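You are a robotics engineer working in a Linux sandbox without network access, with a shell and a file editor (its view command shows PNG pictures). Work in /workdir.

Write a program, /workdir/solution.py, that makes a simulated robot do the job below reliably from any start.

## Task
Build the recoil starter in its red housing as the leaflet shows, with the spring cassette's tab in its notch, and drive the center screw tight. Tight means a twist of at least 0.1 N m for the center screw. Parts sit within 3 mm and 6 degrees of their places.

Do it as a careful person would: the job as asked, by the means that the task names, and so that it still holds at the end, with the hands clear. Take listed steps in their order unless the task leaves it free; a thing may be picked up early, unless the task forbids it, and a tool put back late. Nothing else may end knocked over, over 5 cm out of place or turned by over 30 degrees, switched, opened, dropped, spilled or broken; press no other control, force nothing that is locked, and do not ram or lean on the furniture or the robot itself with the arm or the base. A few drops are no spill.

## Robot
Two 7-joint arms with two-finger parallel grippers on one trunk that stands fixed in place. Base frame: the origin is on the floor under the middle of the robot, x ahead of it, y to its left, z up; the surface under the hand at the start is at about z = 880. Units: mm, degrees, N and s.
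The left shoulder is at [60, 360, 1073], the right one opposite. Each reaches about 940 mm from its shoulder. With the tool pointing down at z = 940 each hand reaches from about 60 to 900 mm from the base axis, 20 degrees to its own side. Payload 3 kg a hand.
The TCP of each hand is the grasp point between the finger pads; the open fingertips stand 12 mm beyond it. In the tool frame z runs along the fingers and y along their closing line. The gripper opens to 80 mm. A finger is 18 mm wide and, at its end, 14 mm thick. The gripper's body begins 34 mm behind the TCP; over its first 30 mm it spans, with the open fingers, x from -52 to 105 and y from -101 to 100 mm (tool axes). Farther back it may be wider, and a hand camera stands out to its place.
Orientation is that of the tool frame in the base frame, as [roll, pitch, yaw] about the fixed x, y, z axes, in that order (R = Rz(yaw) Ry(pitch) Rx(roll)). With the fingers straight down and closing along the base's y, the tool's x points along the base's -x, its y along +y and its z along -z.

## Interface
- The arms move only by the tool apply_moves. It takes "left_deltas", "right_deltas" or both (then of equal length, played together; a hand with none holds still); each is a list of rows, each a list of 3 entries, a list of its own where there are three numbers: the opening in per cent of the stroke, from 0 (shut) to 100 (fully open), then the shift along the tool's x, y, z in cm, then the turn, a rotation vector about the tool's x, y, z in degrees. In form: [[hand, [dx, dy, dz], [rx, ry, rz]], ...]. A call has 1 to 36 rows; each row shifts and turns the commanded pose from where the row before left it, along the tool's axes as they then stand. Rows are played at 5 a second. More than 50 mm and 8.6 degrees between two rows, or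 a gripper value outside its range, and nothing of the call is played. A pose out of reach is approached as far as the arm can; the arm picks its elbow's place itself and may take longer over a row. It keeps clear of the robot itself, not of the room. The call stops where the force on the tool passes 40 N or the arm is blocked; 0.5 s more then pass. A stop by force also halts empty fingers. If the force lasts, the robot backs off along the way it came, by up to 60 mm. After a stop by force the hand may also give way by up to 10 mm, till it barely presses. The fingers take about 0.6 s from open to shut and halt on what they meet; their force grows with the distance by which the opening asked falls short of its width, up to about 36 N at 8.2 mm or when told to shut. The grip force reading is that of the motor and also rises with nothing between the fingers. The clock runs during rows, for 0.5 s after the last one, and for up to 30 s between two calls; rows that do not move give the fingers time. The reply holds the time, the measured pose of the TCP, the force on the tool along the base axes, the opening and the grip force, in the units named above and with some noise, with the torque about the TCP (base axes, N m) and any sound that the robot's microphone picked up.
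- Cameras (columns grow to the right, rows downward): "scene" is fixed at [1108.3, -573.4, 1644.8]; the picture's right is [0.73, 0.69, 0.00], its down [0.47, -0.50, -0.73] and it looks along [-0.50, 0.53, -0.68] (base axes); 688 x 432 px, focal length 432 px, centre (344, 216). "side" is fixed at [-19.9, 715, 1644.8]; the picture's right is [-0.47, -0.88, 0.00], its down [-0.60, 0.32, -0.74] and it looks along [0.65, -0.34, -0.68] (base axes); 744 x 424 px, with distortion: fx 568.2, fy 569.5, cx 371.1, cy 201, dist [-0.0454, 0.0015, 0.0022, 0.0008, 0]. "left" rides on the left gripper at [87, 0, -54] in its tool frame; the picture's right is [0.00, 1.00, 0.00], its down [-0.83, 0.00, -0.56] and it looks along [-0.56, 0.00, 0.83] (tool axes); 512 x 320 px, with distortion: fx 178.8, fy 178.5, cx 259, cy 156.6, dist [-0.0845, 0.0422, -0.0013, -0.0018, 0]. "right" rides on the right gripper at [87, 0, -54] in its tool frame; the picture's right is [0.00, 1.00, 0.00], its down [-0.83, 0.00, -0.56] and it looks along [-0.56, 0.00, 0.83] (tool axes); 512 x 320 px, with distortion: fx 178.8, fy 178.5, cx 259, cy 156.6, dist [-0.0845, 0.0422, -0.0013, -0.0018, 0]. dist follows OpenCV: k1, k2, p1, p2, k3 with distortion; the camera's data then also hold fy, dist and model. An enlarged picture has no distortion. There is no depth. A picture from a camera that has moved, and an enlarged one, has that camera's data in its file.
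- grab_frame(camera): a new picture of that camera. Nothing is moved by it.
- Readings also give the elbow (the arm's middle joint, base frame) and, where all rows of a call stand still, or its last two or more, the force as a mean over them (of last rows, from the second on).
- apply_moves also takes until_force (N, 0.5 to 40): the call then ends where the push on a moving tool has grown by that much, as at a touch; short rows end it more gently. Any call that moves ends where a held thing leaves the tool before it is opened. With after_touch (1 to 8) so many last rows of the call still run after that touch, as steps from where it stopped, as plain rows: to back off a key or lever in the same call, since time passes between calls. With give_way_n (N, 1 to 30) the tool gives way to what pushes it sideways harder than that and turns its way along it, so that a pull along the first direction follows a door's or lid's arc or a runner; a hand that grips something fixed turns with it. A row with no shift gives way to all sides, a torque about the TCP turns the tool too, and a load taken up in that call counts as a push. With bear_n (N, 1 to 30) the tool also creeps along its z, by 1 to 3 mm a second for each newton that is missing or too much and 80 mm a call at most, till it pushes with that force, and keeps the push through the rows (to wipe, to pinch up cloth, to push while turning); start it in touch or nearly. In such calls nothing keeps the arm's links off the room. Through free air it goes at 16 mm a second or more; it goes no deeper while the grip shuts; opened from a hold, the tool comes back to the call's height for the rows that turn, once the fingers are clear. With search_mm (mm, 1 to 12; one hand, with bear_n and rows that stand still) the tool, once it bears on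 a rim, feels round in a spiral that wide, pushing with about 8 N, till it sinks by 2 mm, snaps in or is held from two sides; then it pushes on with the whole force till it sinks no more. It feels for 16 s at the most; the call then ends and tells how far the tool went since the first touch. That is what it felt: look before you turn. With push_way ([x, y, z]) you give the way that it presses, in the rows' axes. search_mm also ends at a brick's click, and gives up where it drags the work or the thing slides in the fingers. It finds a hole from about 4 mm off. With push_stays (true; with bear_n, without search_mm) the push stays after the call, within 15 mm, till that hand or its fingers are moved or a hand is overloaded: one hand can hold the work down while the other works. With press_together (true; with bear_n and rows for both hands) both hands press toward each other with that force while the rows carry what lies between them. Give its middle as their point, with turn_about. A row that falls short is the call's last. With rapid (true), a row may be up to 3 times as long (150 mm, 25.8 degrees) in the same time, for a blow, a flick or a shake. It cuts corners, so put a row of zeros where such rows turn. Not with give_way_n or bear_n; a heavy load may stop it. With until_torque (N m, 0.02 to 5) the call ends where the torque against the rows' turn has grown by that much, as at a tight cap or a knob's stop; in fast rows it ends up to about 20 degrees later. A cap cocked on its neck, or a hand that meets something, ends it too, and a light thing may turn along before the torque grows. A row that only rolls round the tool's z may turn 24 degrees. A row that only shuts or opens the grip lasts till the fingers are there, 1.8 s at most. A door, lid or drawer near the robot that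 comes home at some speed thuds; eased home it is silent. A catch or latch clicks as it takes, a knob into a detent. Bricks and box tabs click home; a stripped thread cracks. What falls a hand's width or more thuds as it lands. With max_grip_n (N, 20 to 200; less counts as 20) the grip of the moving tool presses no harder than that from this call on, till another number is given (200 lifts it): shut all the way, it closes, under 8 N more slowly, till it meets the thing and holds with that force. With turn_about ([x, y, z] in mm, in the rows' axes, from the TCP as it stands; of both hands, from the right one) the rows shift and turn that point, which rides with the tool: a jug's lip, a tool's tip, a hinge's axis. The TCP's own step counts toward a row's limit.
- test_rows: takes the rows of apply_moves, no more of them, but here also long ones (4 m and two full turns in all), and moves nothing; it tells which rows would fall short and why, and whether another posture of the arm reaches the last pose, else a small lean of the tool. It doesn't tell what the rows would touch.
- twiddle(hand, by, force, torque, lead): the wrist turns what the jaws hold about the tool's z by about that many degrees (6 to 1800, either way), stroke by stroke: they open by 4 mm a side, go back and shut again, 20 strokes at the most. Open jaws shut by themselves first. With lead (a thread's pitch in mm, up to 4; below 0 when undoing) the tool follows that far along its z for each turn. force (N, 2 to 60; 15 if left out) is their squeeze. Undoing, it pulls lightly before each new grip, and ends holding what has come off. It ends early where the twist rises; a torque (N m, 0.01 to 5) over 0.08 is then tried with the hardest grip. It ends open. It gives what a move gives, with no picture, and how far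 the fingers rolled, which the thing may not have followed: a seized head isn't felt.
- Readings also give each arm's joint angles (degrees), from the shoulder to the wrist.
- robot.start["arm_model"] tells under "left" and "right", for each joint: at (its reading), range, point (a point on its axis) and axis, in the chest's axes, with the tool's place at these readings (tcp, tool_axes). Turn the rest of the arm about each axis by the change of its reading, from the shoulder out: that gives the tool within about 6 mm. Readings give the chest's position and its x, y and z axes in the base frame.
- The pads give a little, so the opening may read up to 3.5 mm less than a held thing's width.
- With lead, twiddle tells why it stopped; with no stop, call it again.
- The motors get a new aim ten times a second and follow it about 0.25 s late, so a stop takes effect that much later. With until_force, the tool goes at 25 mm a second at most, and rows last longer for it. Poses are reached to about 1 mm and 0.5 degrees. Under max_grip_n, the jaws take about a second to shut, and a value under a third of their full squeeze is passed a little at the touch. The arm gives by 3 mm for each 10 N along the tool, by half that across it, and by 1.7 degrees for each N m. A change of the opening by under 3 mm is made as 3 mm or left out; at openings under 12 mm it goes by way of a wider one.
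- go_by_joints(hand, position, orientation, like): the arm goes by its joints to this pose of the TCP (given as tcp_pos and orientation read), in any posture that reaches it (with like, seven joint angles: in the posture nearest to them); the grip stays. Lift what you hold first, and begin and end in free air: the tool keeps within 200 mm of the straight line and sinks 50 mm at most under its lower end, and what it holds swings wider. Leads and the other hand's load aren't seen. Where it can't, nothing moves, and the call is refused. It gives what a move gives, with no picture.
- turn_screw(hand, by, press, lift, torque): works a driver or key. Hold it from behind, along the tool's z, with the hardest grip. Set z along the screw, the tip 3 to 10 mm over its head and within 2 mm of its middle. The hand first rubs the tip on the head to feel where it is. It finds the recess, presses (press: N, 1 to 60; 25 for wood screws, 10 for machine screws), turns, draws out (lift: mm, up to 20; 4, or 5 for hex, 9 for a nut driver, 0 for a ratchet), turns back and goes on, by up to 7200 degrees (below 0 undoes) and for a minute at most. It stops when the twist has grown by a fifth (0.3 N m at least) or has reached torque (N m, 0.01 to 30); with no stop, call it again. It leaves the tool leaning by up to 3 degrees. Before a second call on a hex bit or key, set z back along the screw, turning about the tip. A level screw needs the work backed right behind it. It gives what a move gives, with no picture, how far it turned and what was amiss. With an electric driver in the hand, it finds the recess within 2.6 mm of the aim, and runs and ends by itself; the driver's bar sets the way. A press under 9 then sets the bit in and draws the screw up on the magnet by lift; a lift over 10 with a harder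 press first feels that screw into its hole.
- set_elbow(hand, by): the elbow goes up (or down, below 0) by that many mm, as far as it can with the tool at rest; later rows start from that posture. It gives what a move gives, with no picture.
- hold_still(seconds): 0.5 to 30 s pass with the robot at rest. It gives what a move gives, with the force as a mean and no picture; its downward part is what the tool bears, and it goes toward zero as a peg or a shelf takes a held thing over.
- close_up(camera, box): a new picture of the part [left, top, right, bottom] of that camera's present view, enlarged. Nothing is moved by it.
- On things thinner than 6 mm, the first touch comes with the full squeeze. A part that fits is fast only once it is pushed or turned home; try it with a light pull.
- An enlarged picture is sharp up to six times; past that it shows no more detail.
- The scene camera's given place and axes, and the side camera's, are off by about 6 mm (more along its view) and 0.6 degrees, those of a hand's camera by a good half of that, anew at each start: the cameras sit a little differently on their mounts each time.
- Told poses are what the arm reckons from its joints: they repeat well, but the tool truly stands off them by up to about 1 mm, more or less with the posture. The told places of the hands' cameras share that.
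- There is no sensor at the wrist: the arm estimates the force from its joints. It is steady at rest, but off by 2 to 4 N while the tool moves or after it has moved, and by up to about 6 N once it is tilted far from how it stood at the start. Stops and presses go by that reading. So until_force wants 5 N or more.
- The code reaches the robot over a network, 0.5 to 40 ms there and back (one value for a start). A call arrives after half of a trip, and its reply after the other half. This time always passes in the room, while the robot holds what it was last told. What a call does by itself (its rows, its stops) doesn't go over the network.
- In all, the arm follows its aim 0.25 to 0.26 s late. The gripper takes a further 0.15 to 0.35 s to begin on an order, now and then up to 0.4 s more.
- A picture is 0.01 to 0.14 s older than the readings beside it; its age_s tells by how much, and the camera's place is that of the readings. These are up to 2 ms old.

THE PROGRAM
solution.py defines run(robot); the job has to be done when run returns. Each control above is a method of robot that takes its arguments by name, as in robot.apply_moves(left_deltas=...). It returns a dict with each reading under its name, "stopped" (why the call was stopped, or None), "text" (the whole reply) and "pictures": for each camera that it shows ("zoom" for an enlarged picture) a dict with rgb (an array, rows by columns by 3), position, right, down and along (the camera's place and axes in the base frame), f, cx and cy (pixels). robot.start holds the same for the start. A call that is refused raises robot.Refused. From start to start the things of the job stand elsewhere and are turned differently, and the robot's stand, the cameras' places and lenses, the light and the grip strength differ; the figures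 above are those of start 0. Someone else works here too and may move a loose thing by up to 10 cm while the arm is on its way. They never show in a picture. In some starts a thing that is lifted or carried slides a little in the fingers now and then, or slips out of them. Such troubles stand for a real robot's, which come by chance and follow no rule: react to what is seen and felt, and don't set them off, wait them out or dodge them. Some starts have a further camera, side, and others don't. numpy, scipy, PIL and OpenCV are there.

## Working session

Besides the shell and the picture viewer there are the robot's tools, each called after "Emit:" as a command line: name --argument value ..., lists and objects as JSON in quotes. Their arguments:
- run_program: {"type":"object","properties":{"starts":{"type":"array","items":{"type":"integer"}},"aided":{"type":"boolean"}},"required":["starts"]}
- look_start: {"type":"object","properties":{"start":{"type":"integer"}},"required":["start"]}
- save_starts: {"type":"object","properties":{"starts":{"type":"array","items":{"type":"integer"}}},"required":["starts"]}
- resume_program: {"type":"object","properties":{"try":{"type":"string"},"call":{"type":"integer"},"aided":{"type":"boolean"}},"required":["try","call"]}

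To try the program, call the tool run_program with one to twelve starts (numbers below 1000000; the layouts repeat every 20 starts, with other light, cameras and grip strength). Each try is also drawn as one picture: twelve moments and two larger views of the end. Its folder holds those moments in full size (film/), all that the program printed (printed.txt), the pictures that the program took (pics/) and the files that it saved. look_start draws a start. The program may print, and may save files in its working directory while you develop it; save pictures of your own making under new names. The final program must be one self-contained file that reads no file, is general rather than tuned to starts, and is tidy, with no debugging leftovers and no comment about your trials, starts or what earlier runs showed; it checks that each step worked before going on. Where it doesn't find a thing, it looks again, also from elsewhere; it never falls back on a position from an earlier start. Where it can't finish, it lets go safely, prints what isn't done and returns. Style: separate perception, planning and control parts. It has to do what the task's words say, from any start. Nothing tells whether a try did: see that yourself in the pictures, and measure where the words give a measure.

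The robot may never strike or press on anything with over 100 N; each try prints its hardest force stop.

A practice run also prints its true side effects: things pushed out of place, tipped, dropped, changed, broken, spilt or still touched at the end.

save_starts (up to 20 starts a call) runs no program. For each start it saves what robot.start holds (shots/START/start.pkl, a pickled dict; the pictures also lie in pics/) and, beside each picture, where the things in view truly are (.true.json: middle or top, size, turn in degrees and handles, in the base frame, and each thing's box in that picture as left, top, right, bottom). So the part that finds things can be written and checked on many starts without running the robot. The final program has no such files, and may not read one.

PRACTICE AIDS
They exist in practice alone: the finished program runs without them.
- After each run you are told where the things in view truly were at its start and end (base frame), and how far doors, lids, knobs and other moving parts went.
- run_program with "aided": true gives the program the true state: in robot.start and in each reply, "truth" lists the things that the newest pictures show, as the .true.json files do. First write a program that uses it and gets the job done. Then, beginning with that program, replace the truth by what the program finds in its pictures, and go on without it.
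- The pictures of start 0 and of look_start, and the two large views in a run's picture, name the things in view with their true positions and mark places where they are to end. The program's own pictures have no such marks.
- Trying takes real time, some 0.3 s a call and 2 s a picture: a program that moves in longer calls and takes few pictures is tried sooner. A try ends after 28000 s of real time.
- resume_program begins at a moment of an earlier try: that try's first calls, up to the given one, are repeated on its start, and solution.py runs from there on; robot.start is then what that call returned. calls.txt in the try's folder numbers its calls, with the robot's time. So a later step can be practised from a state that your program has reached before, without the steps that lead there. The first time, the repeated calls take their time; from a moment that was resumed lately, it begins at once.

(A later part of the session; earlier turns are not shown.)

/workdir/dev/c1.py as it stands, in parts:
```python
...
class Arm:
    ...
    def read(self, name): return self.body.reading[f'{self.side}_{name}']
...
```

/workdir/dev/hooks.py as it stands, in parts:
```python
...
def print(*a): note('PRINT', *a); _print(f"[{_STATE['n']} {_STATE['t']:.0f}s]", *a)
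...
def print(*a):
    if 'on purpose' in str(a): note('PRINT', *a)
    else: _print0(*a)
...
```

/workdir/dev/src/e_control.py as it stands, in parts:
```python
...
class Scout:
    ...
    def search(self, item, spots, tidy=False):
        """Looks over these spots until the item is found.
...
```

View /tmp/m.png

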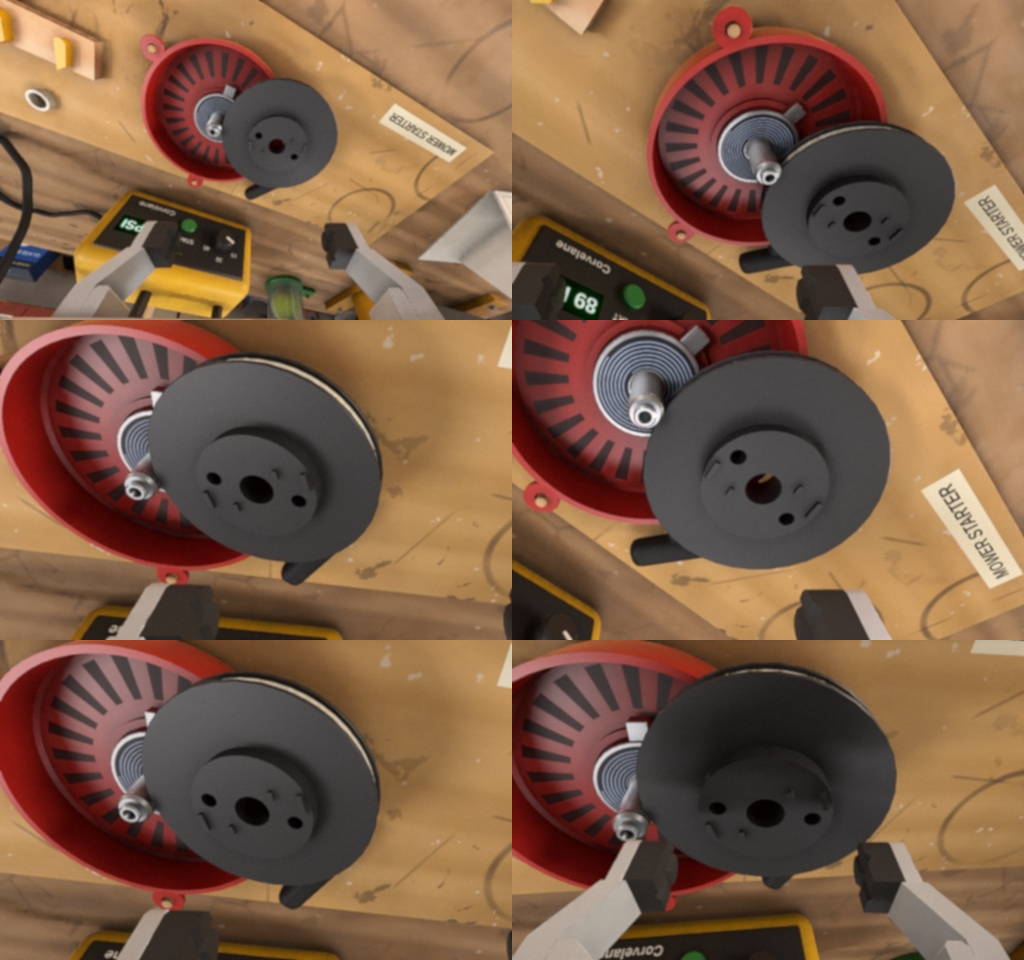

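```bash
cd /workdir; python - <<'EOF'
import glob,re,numpy as np,collections
np.set_printoptions(suppress=True,precision=1,linewidth=170)
D=collections.defaultdict(list); moved=[]
for f in sorted(glob.glob('/workdir/runs/0[3-7][0-9]_start*/events.txt')):
    L=open(f).read().split('\n'); name=f.split('/')[3]
    forced=any('on purpose' in l for l in L)
    for i,l in enumerate(L):
        if ' TAKEN ' in l:
            for j in range(i+1,min(i+4,len(L))):
                m=re.search(r'track ([a-z ]*) measure_fit sup ([\d.]+) .* d \[(.*?)\]',L[j])
                if m: D[m[1]].append((name,float(m[2]),np.array(m[3].split(),float))); break
        m=re.search(r'rim follow_board sup ([\d.]+) \[(.*?)\]',l)
        if m and float(m[1])>.5:
            p=np.array(m[2].split(','),float)
            if np.hypot(p[0]-768,p[1]+20)>5 and name not in [x[0] for x in moved]: moved.append((name,forced,p,[x for x in L[:i] if 'PRINT' in x][-1:]))
for k,v in D.items():
    print(k,len(v))
    for n,s,d in sorted(v,key=lambda r:-(abs(r[2][2])+np.hypot(*r[2][3:5])))[:5]: print('   ',n,s,d)
for m in moved: print(m[0],m[1],m[2],m[3][0][-60:] if m[3] else '')
EOF
grep -h "left the tool" -B3 runs/0[3-7]*/events.txt | grep -A3 "TAKEN rope reel" | grep "left the tool" | cut -c1-80
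```

```text
spring cassette 122
    054_start129 0.74 [-1.1 -3.   1.3  7.5  1.6  1.2]
    069_start164 0.85 [ 1.5 -0.3 -2.2 -0.4 -1.6  4.6]
    058_start133 0.76 [0.1 0.6 1.7 2.1 0.2 0.3]
    058_start130 0.89 [ 0.3  1.9 -1.7  1.4 -0.8 -3.7]
    063_start86 0.87 [-4.3 -0.1  2.4  0.7  0.4 -6.5]
rope reel 131
    059_start134 0.88 [ 0.4  0.1 -6.2 -0.1 -0.4  0.6]
    068_start158 0.8 [ 0.3 -0.1 -4.2  0.1 -0.3  0.4]
    070_start181 0.9 [ 0.2 -0.3 -3.1 -0.   0.3  0.6]
    066_start13 0.89 [ 0.1  0.3 -2.6 -0.1 -0.4  0.7]
    058_start131 0.88 [ 0.1 -0.4 -1.8  0.  -0.1 -3.7]
friction collar 127
    068_start152 0.83 [-1.4 -0.1  2.2  0.6 -3.5 -0. ]
    068_start162 0.9 [ 0.3 -0.8  1.4  0.3 -3.6 -0. ]
    059_start138 0.57 [ 1.8  4.4 -1.4 -0.3 -3.5  0. ]
    054_start128 0.78 [ 0.2 -2.7 -2.2  0.8  2.4 -0. ]
    067_start144 0.9 [-0.   1.8  1.4  0.4 -2.8 -0. ]
pawl 215
    065_start10 0.95 [-1.3 -2.5 -0.5  2.6 -0.3 -0.6]
    067_start140 0.99 [-0.1 -0.7  1.  -1.8  0.9  0.7]
    066_start11 0.92 [-0.7 -0.5  0.4 -1.  -2.3  2.1]
    063_start91 0.93 [ 1.1  1.8  1.3 -0.2 -1.5 -0.6]
    063_start90 0.96 [ 0.5 -0.6  1.   0.1  1.8  1.2]
friction plate 122
    056_start125 0.68 [ 2.3  0.9 -1.7  0.7 -2.6 -0.1]
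    070_start179 0.86 [ 0.  -0.1 -2.5  0.2 -0.3  0. ]
    051_start119 0.85 [ 0.4 -0.8 -1.9 -0.1 -0.4  0. ]
    059_start137 0.89 [ 0.4  0.3 -1.6 -0.1 -0.6 -0. ]
    063_start81 0.8 [ 0.  -0.4 -1.1 -0.3 -0.7  0. ]
center screw 102
    068_start158 0.89 [ 0.8  0.3 -0.6  5.3  0.1 -0. ]
    062_start74 0.83 [ 0.1 -0.4  0.3 -5.4 -0.4 -0.1]
    063_start87 0.75 [0.6 0.2 0.3 5.  0.2 0. ]
    070_start181 0.86 [-0.6 -0.8 -0.1 -4.3 -0.1 -0. ]
    062_start76 0.79 [-0.1 -1.2  0.  -4.4  0.1 -0. ]
054_start129 True [767.1 -11.3 888.9   0.1   0.1   0.2] 64s] PRINT Trying again: the spring cassette does not go in.
070_start181 False [764.9 -64.7 888.8  -0.    0.2  -0.1] RINT Trying again: the rope reel slipped out of the fingers.
[577 887s]    ! apply_moves ['stopped in row 3 (left hand): the held thing left 
[180 264s]    ! apply_moves ['stopped in row 3 (left hand): the held thing left 
[115 158s]    ! apply_moves ['stopped in row 5 (left hand): the held thing left 
[237 343s]    ! apply_moves ['stopped in row 8 (left hand): the held thing left 
[201 295s]    ! apply_moves ['stopped in row 3 (left hand): the held thing left 
[193 306s]    ! apply_moves ['stopped in row 3 (left hand): the held thing left 
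[688 1232s]    ! apply_moves ['stopped in row 3 (left hand): the held thing left
[119 178s]    ! apply_moves ['stopped in row 1 (left hand): the held thing left 
[109 161s]    ! apply_moves ['stopped in row 3 (left hand): the held thing left 
[110 156s]    ! apply_moves ['stopped in row 8 (left hand): the held thing left 
[115 165s]    ! apply_moves ['stopped in row 6 (left hand): the held thing left 
[116 168s]    ! apply_moves ['stopped in row 3 (left hand): the held thing left 
[157 225s]    ! apply_moves ['stopped in row 8 (left hand): the held thing left 
```

```bash
cd /workdir; . dev/ev.sh; ev 070_start166 60 92 | cut -c1-190; echo; ev 070_start178 64 95 | cut -c1-190; echo; ev 070_start179 405 440 | cut -c1-190; grep -n "PLATE_TOP\b.*=\|HEAD_UNDERSIDE.*=\|FULL_GRIP.*=" dev/src/*.py | head -5; sed -n '/^def plate_shape/,/^def screw_shape/p' dev/src/b_models.py
```

```text
[63 86s] #9 identify spring cassette examine sup 0.68 [788.1, 271.9, 888.5, -0.1, 0.0, 54.9] d [-0.3 -0.6 0.7 -0.1 0.1 0.1] 1.5s
[63 86s] DELIVERY spring cassette ('left', 56, [-0.4, 0.7, 17.5, 87.8, 152.1, -3.8], 'cost', 10.4, 'goal', [767.7, -19.5, 893.7, -0.1, 0.1, -0.1], 'twist', np.float64(-33
[66 92s] #10 track spring cassette close_on sup 0.83 [787.6, 272.1, 888.8, -0.2, 0.1, 55.2] d [-0.5 0.2 0.2 -0.2 -0. 0.3] 0.2s
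[69 95s] settled [0.2 0. 0.3] [-0.2 0.1 -0.1]
[70 97s] ! apply_moves ["touch row 7
[71 99s] PRINT Trying again: the fingers did not get a hold on the spring cassette.
[79 109s] #11 track rim follow_board sup 0.94 [768.1, -19.4, 888.7, -0.1, 0.1, -0.0] d [ 0.9 0.5 -0.1 0. 0. 0.3] 0.2s
[84 118s] #12 identify spring cassette examine sup 0.67 [787.9, 271.9, 888.4, -0.0, 0.0, 55.0] d [-0.2 0. -0.1 0. 0. 0.2] 3.8s
[84 118s] SITS spring cassette False [19.7, 291.4, -4.8, 0.0, -0.1, 55.1]
[88 125s] #13 identify spring cassette examine sup 0.69 [787.7, 271.7, 889.1, -0.1, 0.1, 55.0] d [-0.2 -0.3 0.7 -0.1 0. -0.1] 3.6s
[88 125s] DELIVERY spring cassette ('left', 56, [-0.8, 0.0, 17.5, 0.0, 175.0, -0.0], 'cost', 10.4, 'goal', [767.7, -19.5, 893.7, -0.1, 0.1, -0.1], 'twist', np.float64(29.
[91 133s] #14 track spring cassette close_on sup 0.85 [788.2, 272.6, 888.8, -0.2, 0.4, 54.9] d [ 0.5 1. -0.4 -0.3 0.2 -0.1] 0.2s

[66 94s] #10 track spring cassette close_on sup 0.82 [788.4, 271.2, 888.6, -0.7, -0.3, 54.8] d [ 0.3 0.2 0.3 -0.5 -0.4 0.2] 0.2s
[72 100s] settled [ 0.5 -0.3 -0.2] [-0. -0.1 0.1]
[73 102s] ! apply_moves ["touch row 7
[74 104s] PRINT Trying again: the fingers did not get a hold on the spring cassette.
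[82 114s] #11 track rim follow_board sup 0.91 [768.4, -20.5, 888.3, -0.1, -0.2, -0.2] d [-0.1 0.7 0.4 0. -0. -0.7] 0.2s
[87 123s] #12 identify spring cassette examine sup 0.68 [788.0, 270.9, 888.1, -0.1, -0.1, 54.7] d [-0. -0.1 -0.2 -0. -0. 0. ] 3.5s
[87 123s] SITS spring cassette False [18.4, 291.3, -4.2, 0.1, -0.0, 54.9]
[91 130s] #13 identify spring cassette examine sup 0.67 [788.4, 271.2, 887.6, -0.0, -0.2, 54.8] d [ 0.3 0.3 -0.5 0.1 -0. 0.2] 3.2s
[91 130s] DELIVERY spring cassette ('left', 56, [-0.8, 0.0, 17.5, 0.0, 175.0, -0.0], 'cost', 10.4, 'goal', [768.3, -20.3, 892.9, -0.1, -0.1, -0.3], 'twist', np.float64(29
[94 138s] #14 track spring cassette close_on sup 0.85 [788.1, 270.9, 888.8, -0.2, -0.1, 54.6] d [-0.3 -0.4 1.2 -0.2 -0. -0.2] 0.2s

[407 684s] #79 track housing align sup 0.94 [769.4, -20.5, 888.8, 0.2, -0.3, -0.1] d [ 0.5 -0. -0.1 0.2 -0.1 -0.1] 0.5s
[410 686s] #80 track housing align sup 0.94 [769.1, -20.3, 889.2, -0.1, -0.3, 0.0] d [ 0.2 0.2 0.2 -0.1 -0.1 0. ] 0.5s
[410 686s] #81 track friction plate refit_base sup 0.67 [768.5, -20.6, 937.4, -0.0, 0.0, 0.4] d [ 0.3 -0.6 0.1 -0. 0. -0. ] 0.4s
[410 686s] #82 track center screw* inspect sup 0.74 [768.7, -21.0, 937.9, -0.4, -0.8, 0.4] d [ 0. -0.2 0. -0.5 -0.8 -0. ] 0.2s
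[412 689s] #83 track friction plate refit_base sup 0.92 [768.9, -20.6, 937.2, 0.0, -0.1, 0.4] d [ 0.4 -0. -0.2 0. -0.1 0. ] 0.1s
[418 695s] settled [-0.4 0.7 -0.1] [ 0.1 -0.2 -0.1]
[420 758s] ! twiddle ['fingers rolled: 972.0', 'strokes: 7']
[424 763s] #84 track housing align sup 0.96 [768.3, -21.3, 888.7, -0.1, -0.0, 0.1] d [-1.3 -0.3 -0. -0.1 0.2 0.1] 0.5s
[427 765s] #85 track housing align sup 0.85 [768.6, -19.8, 888.9, 0.0, 0.1, 0.1] d [-1.1 1.2 0.2 -0. 0.3 0.1] 0.5s
[427 765s] #86 track friction plate refit_base sup 0.50 [769.2, -21.5, 937.5, -0.7, -0.7, 0.4] d [ 0.3 -1. 0.3 -0.7 -0.7 -0. ] 0.5s
[427 765s] PRINT Trying again: the friction plate is no longer where it was.
[433 771s] #87 track rim follow_board sup 0.79 [768.9, -21.7, 888.4, -0.1, -0.2, 0.1] d [ 0.3 -1.7 -0.3 -0.2 -0. -0.7] 0.2s
[435 772s] #88 track friction plate refit_base sup 0.88 [768.5, -21.1, 936.8, -0.0, -0.1, 0.4] d [-0.4 -0.5 -0.5 -0. -0.1 0. ] 0.1s
[439 776s] settled [-0.1 -0.2 0.2] [0. 0. 0.1]
dev/src/b_models.py:9:GENTLE_GRIP, FULL_GRIP = 20, 200
dev/src/b_models.py:301:PLATE_TOP = 10.9
dev/src/b_models.py:302:HEAD_UNDERSIDE, HEAD_TOP = 13.7, 17.8  # from the screw's tip
def plate_shape():
    hub = Round(12.9, 2.5, 10.4, 3.9)
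    edges = [circle(26.4, 2.5, 48, (0, 1)), circle(27, 1.9, 40, (1, 0)), circle(27, 0.3, 40, (1, -1)),
             circle(12.4, 11, 32, (0, 1)), circle(13, 10.4, 24, (1, 0)), circle(3.95, 11, 16, (-1, 1))]
    return Shape([Round(26.8, 0, 2), hub], edges, [(hub, 4)])


def screw_shape(with_shank):
```

```bash
cd /workdir; ls; ls dev; wc -l dev/src/*; cp -r dev/src dev/src_v15; ls runs | tail -5
```

```text
dev
mont.py
pics
runs
shots
solution.py
start0
ba1.pkl
ba2.pkl
base.py
bench.pkl
brief.sh
build.sh
c1.py
cal.pkl
cal0.pkl
carry.py
clean_v11.py
drops.py
dropset.py
ds.py
e1.py
e10.py
e2.py
e3.py
e4.py
e5.py
e6.py
e7.py
e8.py
e9.py
edit.py
ev.sh
fall.py
g1.py
g2.py
g3.py
g4.py
gaps.py
geo.py
hooks.py
lib.py
mkbench.py
mkdrop.sh
mkgap.sh
par.py
pecks.py
perch.py
plans.py
resume.py
runbench.py
slides.py
spot.py
src
src_v1
src_v10
src_v11
src_v12
src_v13
src_v14
src_v2
src_v3
src_v4
src_v5
src_v6
src_v7
src_v8
src_v9
strokes.py
survey.py
   277 dev/src/a_geometry.py
   303 dev/src/b_models.py
   429 dev/src/c_vision.py
   636 dev/src/d_plan.py
   861 dev/src/e_control.py
  2506 total
070_start180
070_start181
070_start182
070_start183
070_start184
```

```bash
cd /workdir; cat dev/src/e_control.py | sed -n 1,420p
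```

```text
# ---------------------------------------------------------------------------
# Control: the arms, and the steps of the job
# ---------------------------------------------------------------------------

PATIENCE = 30     # for the setbacks in one step
LIKELY = 0.3      # a wide view's likeness that is worth a closer look
PLAUSIBLE = 0.42  # the support at which a thing may be what is looked for
DISTINCT = 0.56   # the support that no look-alike reaches
CERTAIN = 0.5     # the support at which a thing that is followed is believed to be there
FAINT = 0.35      # below this support, it is not where it was expected
ASIDES = (-55, 55)
OUT_OF_REACH = 'out of reach'
PECKS = np.vstack([np.zeros(3), 0.7 * heading(np.array([0, 120, 240])), 1.3 * heading(np.array([60, 180, 300]))])


class Setback(Exception):
    """Something went wrong that another attempt may mend."""
    weight = 1


class Stuck(Setback):
    """A thing cannot be found, or cannot be got at."""
    weight = 6

    def __init__(self, item, trouble):
        super().__init__(f'the {item.part.name} {trouble}')
        self.item = item


class Slid(Setback):
    """What a part is to go onto is not where it was."""

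    def __init__(self, item):
        super().__init__(f'the {item.part.name} is no longer where it was')


class Unfinished(Exception):
    """The job cannot go on."""


class Body:
    """The robot, with the newest of each of its readings."""

    def __init__(self, robot):
        self.robot, self.readings = robot, dict(robot.start)

    def call(self, control, **arguments):
        try:
            reply = getattr(self.robot, control)(**arguments)
        except self.robot.Refused as refusal:
            raise Setback(f'{control} was refused: {refusal}') from refusal
        self.readings.update(reply)
        return reply


@dataclass
class Hold:
    """What a hand holds: its pose in the tool frame, the opening on it, and where it came from."""
    item: Item
    frame: np.ndarray
    opening: float
    source: np.ndarray

    @property
    def least_opening(self):
        """A thing that shifts between the pads may let them close a little, but no farther than this."""
        return self.opening - max(4, self.opening / 4)


class Arm:
    """One arm with its gripper and its camera."""

    def __init__(self, body, side):
        self.body, self.side = body, side
        self.lens = body.robot.start['pictures'][side]
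        self.told_mount = inverse(self.pose) @ camera_pose(self.lens)
        self.mount, self.white = self.told_mount, None
        self.aim, self.gap, self.hold = self.pose, self.opening, None

    def reading(self, name):
        return self.body.readings[f'{self.side}_{name}']

    @property
    def pose(self):
        turn = Rotation.from_euler('xyz', self.reading('orientation'), degrees=True)
        return pose(self.reading('tcp_pos'), turn.as_rotvec(degrees=True))

    @property
    def opening(self):
        return self.reading('opening')

    @property
    def load(self):
        """Points all over what the hand holds, in the tool frame."""
        return placed(self.hold.frame, self.hold.item.part.shape.hull) if self.hold else np.zeros((0, 3))

    def row(self, shift=(0, 0, 0), turn=(0, 0, 0)):
        per_cent = min(100, 100 * self.gap / FULL_OPENING)
        return [float(per_cent), [float(value) / 10 for value in shift], [float(value) for value in turn]]

    def play(self, rows, end=None, **options):
        """Plays rows that lead to this end and tells why they stopped, if they did; a lost load is a setback."""
        reply = self.body.call('apply_moves', **{f'{self.side}_deltas': rows}, **options)
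        end = self.aim if end is None else end
        short, off = OUT_OF_REACH in reply['text'], max(difference(end, self.pose)) > 4
        stopped = reply['stopped'] or (OUT_OF_REACH if short and off else None)
        self.aim = self.pose if stopped or short or off or 'bear_n' in options else end
        if self.hold and (self.opening < self.hold.least_opening or 'left the tool' in (stopped or '')):
            item, self.hold = self.hold.item, None
            item.pose, item.fallen, item.whereabouts = None, True, origin(self.pose)
            self.grip(self.opening + SPARE)
            raise Setback(f'the {item.part.name} slipped out of the fingers')
        return stopped

    def move(self, *tools, step=40.0, swing=8.0, **options):
        """Goes through these tool poses in straight lines; the step and the swing are per row."""
        while tools:
            tools = [tool for leg in zip((self.aim, *tools), tools) for tool in between(*leg, step, swing)]
            chunk, tools = tools[:36], tools[36:]
            changes = [inverse(start) @ end for start, end in zip((self.aim, *chunk), chunk)]
            stopped = self.play([self.row(origin(change), turn_of(change)) for change in changes], chunk[-1], **options)
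            if stopped:
                return stopped
        return None

    def shift(self, offset, **options):
        return self.move(shifted(self.aim, offset), **options)

    def rise(self, height):
        """Goes straight up by this much, however hard the tool was pushed down before."""
        tool = shifted(self.pose, height * UP)
        for _ in range(3):
            if origin(self.pose)[2] < origin(tool)[2] - 4:
                self.move(tool, step=2)

    def settle(self, tool, point=FINGERTIP * UP):
        """Goes to a pose and works off the error at one point of the tool.

        Each correction comes with a small rise, which frees the joints' friction.
        """
        if self.move(tool, step=5, until_force=15):
            self.shift(5 * UP)
            raise Setback(f'the {self.side} hand met something')
        for _ in range(5):
            miss, turn = point_in(tool, point) - point_in(self.pose, point), turn_of(tool @ inverse(self.pose))
            if length(miss[:2]) < 0.25 and abs(miss[2]) < 0.6 and length(turn) < 0.6:
                break
            better = shifted(turned(self.aim, 0.7 * turn * (length(turn) > 0.3), point_in(self.aim, point)), 0.7 * miss)
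            self.move(shifted(better, 3 * UP), better)
        if difference(self.pose, tool)[0] > 3:
            raise Setback(f'the {self.side} hand did not get to its place')
        self.aim = tool

    def grip(self, gap, **options):
        """Opens or shuts the fingers and waits till they stand still."""
        self.gap = gap
        for _ in range(4):
            before = self.opening
            self.play([self.row()] * 3, **options)
            if abs(self.opening - before) < 0.3 or abs(self.opening - gap) < 1:
                break

    def pause(self):
        """Stands still for a moment, and so notices a lost load."""
        self.play([self.row()])

    def release(self, gap):
        self.hold = None
        self.grip(gap)

    def twiddle(self, turns, lead):
        """Turns what stands between the fingers; tells whether it became too hard."""
        reply = self.body.call('twiddle', hand=self.side, by=float(360 * turns), lead=lead, force=15)
        self.aim, self.gap = self.pose, self.opening
        return 'too hard' in reply['text']

    @property
    def wound_up(self):
        """Whether the upper arm has turned over, which leaves the shoulder little room to move."""
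        return abs(self.reading('joint angles')[2]) > 75

    @property
    def overstretched(self):
        """Whether the elbow has gone through straight, from where rows cannot draw the arm in."""
        return self.reading('joint angles')[3] < 15

    def go_by_joints(self, tool, posture):
        orientation = Rotation.from_matrix(tool[:3, :3]).as_euler('xyz', degrees=True)
        self.body.call('go_by_joints', hand=self.side, position=origin(tool).tolist(),
                       orientation=orientation.tolist(), like=posture)
        self.aim = self.pose

    def unwind(self, tool):
        """Goes to this pose in the posture that the arm had at first."""
        self.go_by_joints(tool, list(self.body.robot.start[f'{self.side}_joint angles']))

    def draw_in(self, tool):
        """Goes to this pose, a little nearer to the shoulder, whichever way the elbow is bent."""
        if self.move(tool, step=10) and self.overstretched:
            posture = list(self.reading('joint angles'))
            self.go_by_joints(tool, [*posture[:3], 60, *posture[4:]])

    @property
    def torque(self):
        """The twist on the hand about the vertical."""
        return self.reading('moment')[2]

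    def picture(self, point, radius):
        """An enlarged picture of what is round a point."""
        local = point_in(inverse(self.pose @ self.mount), point)
        focal, depth = self.lens['f'], max(local[2], 20)
        flat = np.clip(local[:2] / depth, -1.3, 1.3)
        k1, k2 = self.lens.get('dist', (0, 0))[:2]
        centre = [self.lens['cx'], self.lens['cy']] + focal * flat * (1 + k1 * flat @ flat + k2 * (flat @ flat) ** 2)
        size = np.array(self.lens['rgb'].shape[1::-1])
        half = size / 2 * np.clip(2 * radius * focal * np.hypot(1, flat[1]) / depth / size[1], 1 / 6, 1)
        centre = np.clip(centre, half, size - half)
        box = [int(round(value)) for value in (*(centre - half), *(centre + half))]
        return self.body.call('close_up', camera=self.side, box=box)['pictures']['zoom']

    @property
    def fingers(self):
        """The fingers, as things that block a view."""
        return [(finger_shape(self.opening), self.pose @ FINGER_AXES)]

    def view(self, point, radius):
        picture = self.picture(point, radius)
        return View(picture, camera_pose(picture) @ inverse(self.told_mount) @ self.mount, self.white, self.fingers)

    def calibrate(self):
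        """Learns from the fingers how the camera sits; tells whether they showed well."""
        pictures, openings = [], []
        for gap, sides in ((76, (-44, 44)), (18, (0,))):
            self.grip(gap)
            pictures += [self.picture(point_in(self.pose, (0, side, 2)), 16.5) for side in sides]
            openings += [self.opening] * len(sides)
        self.mount, self.white, support = calibrate(pictures, openings, self.told_mount)
        self.gap = FULL_OPENING
        return support > CERTAIN


class Crew:
    """Both arms, on routes over the kit and out of each other's way."""

    def __init__(self, robot):
        self.body, self.bench = Body(robot), Bench()
        self.planner = Planner(robot.start, self.bench)
        self.arms = {side: Arm(self.body, side) for side in self.planner.reach}

    def reach(self, arm):
        return self.planner.reach[arm.side]

    def other(self, arm):
        return next(other for other in self.arms.values() if other is not arm)

    def nearer(self, point):
        """Of the free arms, the one nearer to the point."""
        arm = self.arms[self.planner.nearer_arm(point)]
        return self.other(arm) if arm.hold else arm

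    def cross(self, arm, tool):
        """Rises, crosses over to a tool pose and sinks to it; tells why it stopped, if it did."""
        route = self.reach(arm).route(arm.aim, tool, self.bench.ceiling, arm.load)
        pace = {'step': 25, 'swing': 5} if arm.hold else {}
        for leg, options in ((route[:1], {'step': 15}), (route[1:-1], pace), (route[-1:], {'step': 10})):
            stopped = sum(difference(arm.aim, leg[-1])) > 1.5 and arm.move(*leg, **options)
            if stopped:
                return stopped
        return None

    def travel(self, arm, tool, alone=True):
        """Goes to a tool pose; where the arm falls short, it draws in and goes on from there."""
        if alone:
            self.park(self.other(arm), self.planner.intrudes(arm.side, tool))
        if alone and not arm.hold:
            self.unwind(arm)
        for _ in range(3):
            stopped = self.cross(arm, tool)
            if stopped != OUT_OF_REACH:
                break
            arm.draw_in(self.reach(arm).within(shifted(arm.aim, 10 * UP), 30))
            self.unwind(arm)
        if stopped:
            arm.shift(30 * UP, step=5)
            raise Setback(f'the {arm.side} hand was stopped on its way')

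    def unwind(self, arm):
        """Gives a wound-up arm its plain posture again, well away from everything."""
        if arm.wound_up:
            retreat = self.planner.retreat(arm.side)
            self.cross(arm, retreat)
            if origin(arm.pose)[2] > self.bench.level + 160:
                with suppress(Setback):
                    arm.unwind(retreat)

    def park(self, arm, far=False):
        places = [self.planner.parking(arm.side), self.planner.retreat(arm.side)][far:]
        if arm.hold:
            places = [self.planner.waiting(arm.side, arm.aim, arm.load)]
        if all(difference(arm.aim, place)[0] > 30 for place in places):
            self.travel(arm, places[0], alone=False)


class Scout:
    """Moves the cameras about, and keeps the bench's poses up to date."""

    def __init__(self, crew):
        self.crew, self.bench, self.planner = crew, crew.bench, crew.planner

    def calibrate(self):
        for arm in self.crew.arms.values():
            for yaw, lean in ((0, -30), (40, -10), (-40, -10)):
                self.crew.travel(arm, pointing_down(origin(self.planner.parking(arm.side)), yaw, lean), alone=False)
                if arm.calibrate():
                    break

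    def views(self, arm, point, radii, height=CLEAR_HEIGHT, asides=ASIDES):
        """Views of a point, of each radius, from each side."""
        views = []
        for aside in np.subtract(asides, self.planner.beyond(point, SIDE_ROOM - np.ptp(asides) / 2)):
            self.crew.travel(arm, self.planner.viewpoint(arm.side, point, height, aside))
            views += [arm.view(point, radius) for radius in radii]
        return views

    def overview(self, spot, radius=130):
        return self.views(self.crew.nearer(spot), spot, [radius], LOOKOUT_HEIGHT, [0])[0]

    def examine(self, item, frame, tidy):
        """Has a close look at what seems to be the item in this pose."""
        part, middle = item.part, point_in(frame, item.part.shape.middle)
        views = self.views(self.crew.nearer(middle), middle, [min(part.shape.radius + 15, 115)])
        found = identify(part, tidy, views, frame, self.bench.besides(item), self.bench.ground)
        if part is HOUSING:
            found.pose = oriented_housing(views, found.pose)
        if any(length(mirage - middle) < part.shape.radius + 20 for mirage in item.mirages):
            found.support -= 0.15
        found.support += 0.15 * self.bench.beside_reel(item, found.pose) - self.bench.is_twin(item, found.pose)
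        return found

    def pick_out(self, item, views, tidy):
        """Examines what looks most like the item in these wide views; returns the best fit."""
        bench, best = self.bench, Fit(None, 0.0)
        guesses = [pair for view in views
                   for pair in guess(item.part, tidy, view, bench.table, bench.besides(item), bench.ground)
                   if pair[1] > LIKELY and self.planner.in_reach(item.part, pair[0])]
        for frame, _ in sorted(guesses, key=lambda pair: -pair[1])[:6]:
            with suppress(Setback):
                best = max(best, self.examine(item, frame, tidy))
            if best.support > DISTINCT:
                break
        return best

    def search(self, item, spots, tidy=False):
        """Looks over these spots until the item is found.

        The longer that takes, the less support will do; but a sighting far from where the item was lost counts less.
        """
        item.pose, best = None, Fit(None, 0.0)
        for count, spot in enumerate(spots):
            with suppress(Setback):
                found = self.pick_out(item, [self.overview(spot)], tidy)
                if found.pose is not None and item.whereabouts is not None:
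                    found.support -= np.clip((length((origin(found.pose) - item.whereabouts)[:2]) - 150) / 1500, 0, 0.1)
                best = max(best, found)
            if best.support > max(DISTINCT - 0.025 * count, PLAUSIBLE):
                item.pose, item.doubtful = best.pose, best.support < DISTINCT
                return
        item.mirages = []
        raise Stuck(item, 'is nowhere to be seen')

    def locate(self, item):
        """Finds the item where it was last seen, or else round about."""
        if item.seated and self.confirm(item) or item.perched and self.find_on_screw(item):
            return
        if item.pose is not None:
            if not item.doubtful:
                item.whereabouts = item.middle
            found = self.examine(item, item.pose, item.untouched)
            stayed = length(point_in(found.pose, item.part.shape.middle) - item.middle) < 4
            if found.support > (PLAUSIBLE if stayed else DISTINCT):
                item.pose = found.pose
                return
        spots = self.planner.lookouts(origin(self.bench.housing.pose) if item.whereabouts is None else item.whereabouts)
        if item.whereabouts is None and item.untouched:
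            with suppress(Stuck):
                return self.search(item, spots, tidy=True)
        self.search(item, spots)

    def survey(self):
        """Finds the housing, and then what lies beside it, from large to small."""
        picture = self.crew.body.robot.start['pictures']['scene']
        hints = guess(HOUSING, True, View(picture, camera_pose(picture), np.full(3, 200)), TABLE_HEIGHT, [], [])
        spots = [origin(frame) for frame, _ in hints if self.planner.in_reach(HOUSING, frame)]
        self.search(self.bench.housing, spots[:2] + self.planner.lookouts(self.planner.straight_ahead), True)
        views = [self.overview(origin(self.bench.housing.pose) + side * 200 * Y) for side in (1, -1)]
        for item in sorted(self.bench.items[1:], key=lambda item: -item.part.shape.radius):
            found = self.pick_out(item, views, True)
            item.pose = found.pose if found.support > PLAUSIBLE else None
        self.bench.share_out_pawls()

    def refit_base(self, item, views, frame):
        """Measures what the item sits on or is to sit on, with the item in this pose."""
        base, others = item.base, [*self.bench.besides(item.base, item), (item.part.shape, frame)]
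        slack = 1.5, 1.5, 0.3, 1.5 * bool(base.part.period)
        found = track(base.part.shape, views, levelled(base.pose), others, slack)
        if found.support < CERTAIN:
            raise Slid(base)
        self.bench.update_assembly(base, found.pose)

    def inspect(self, item):
        """Measures an item that was put on its seat, and what it sits on; tells whether it showed there."""
        part, housing, views = item.part, self.bench.housing, []
        for aside in ASIDES:
            pair = self.views(self.crew.nearer(item.middle), item.middle, (part.shape.radius + 10, 88), asides=[aside])
            align(pair, HOUSING.shape, housing.pose, self.bench.besides(housing))
            views += pair
        if item.base is not housing:
            self.refit_base(item, views, item.pose)
```

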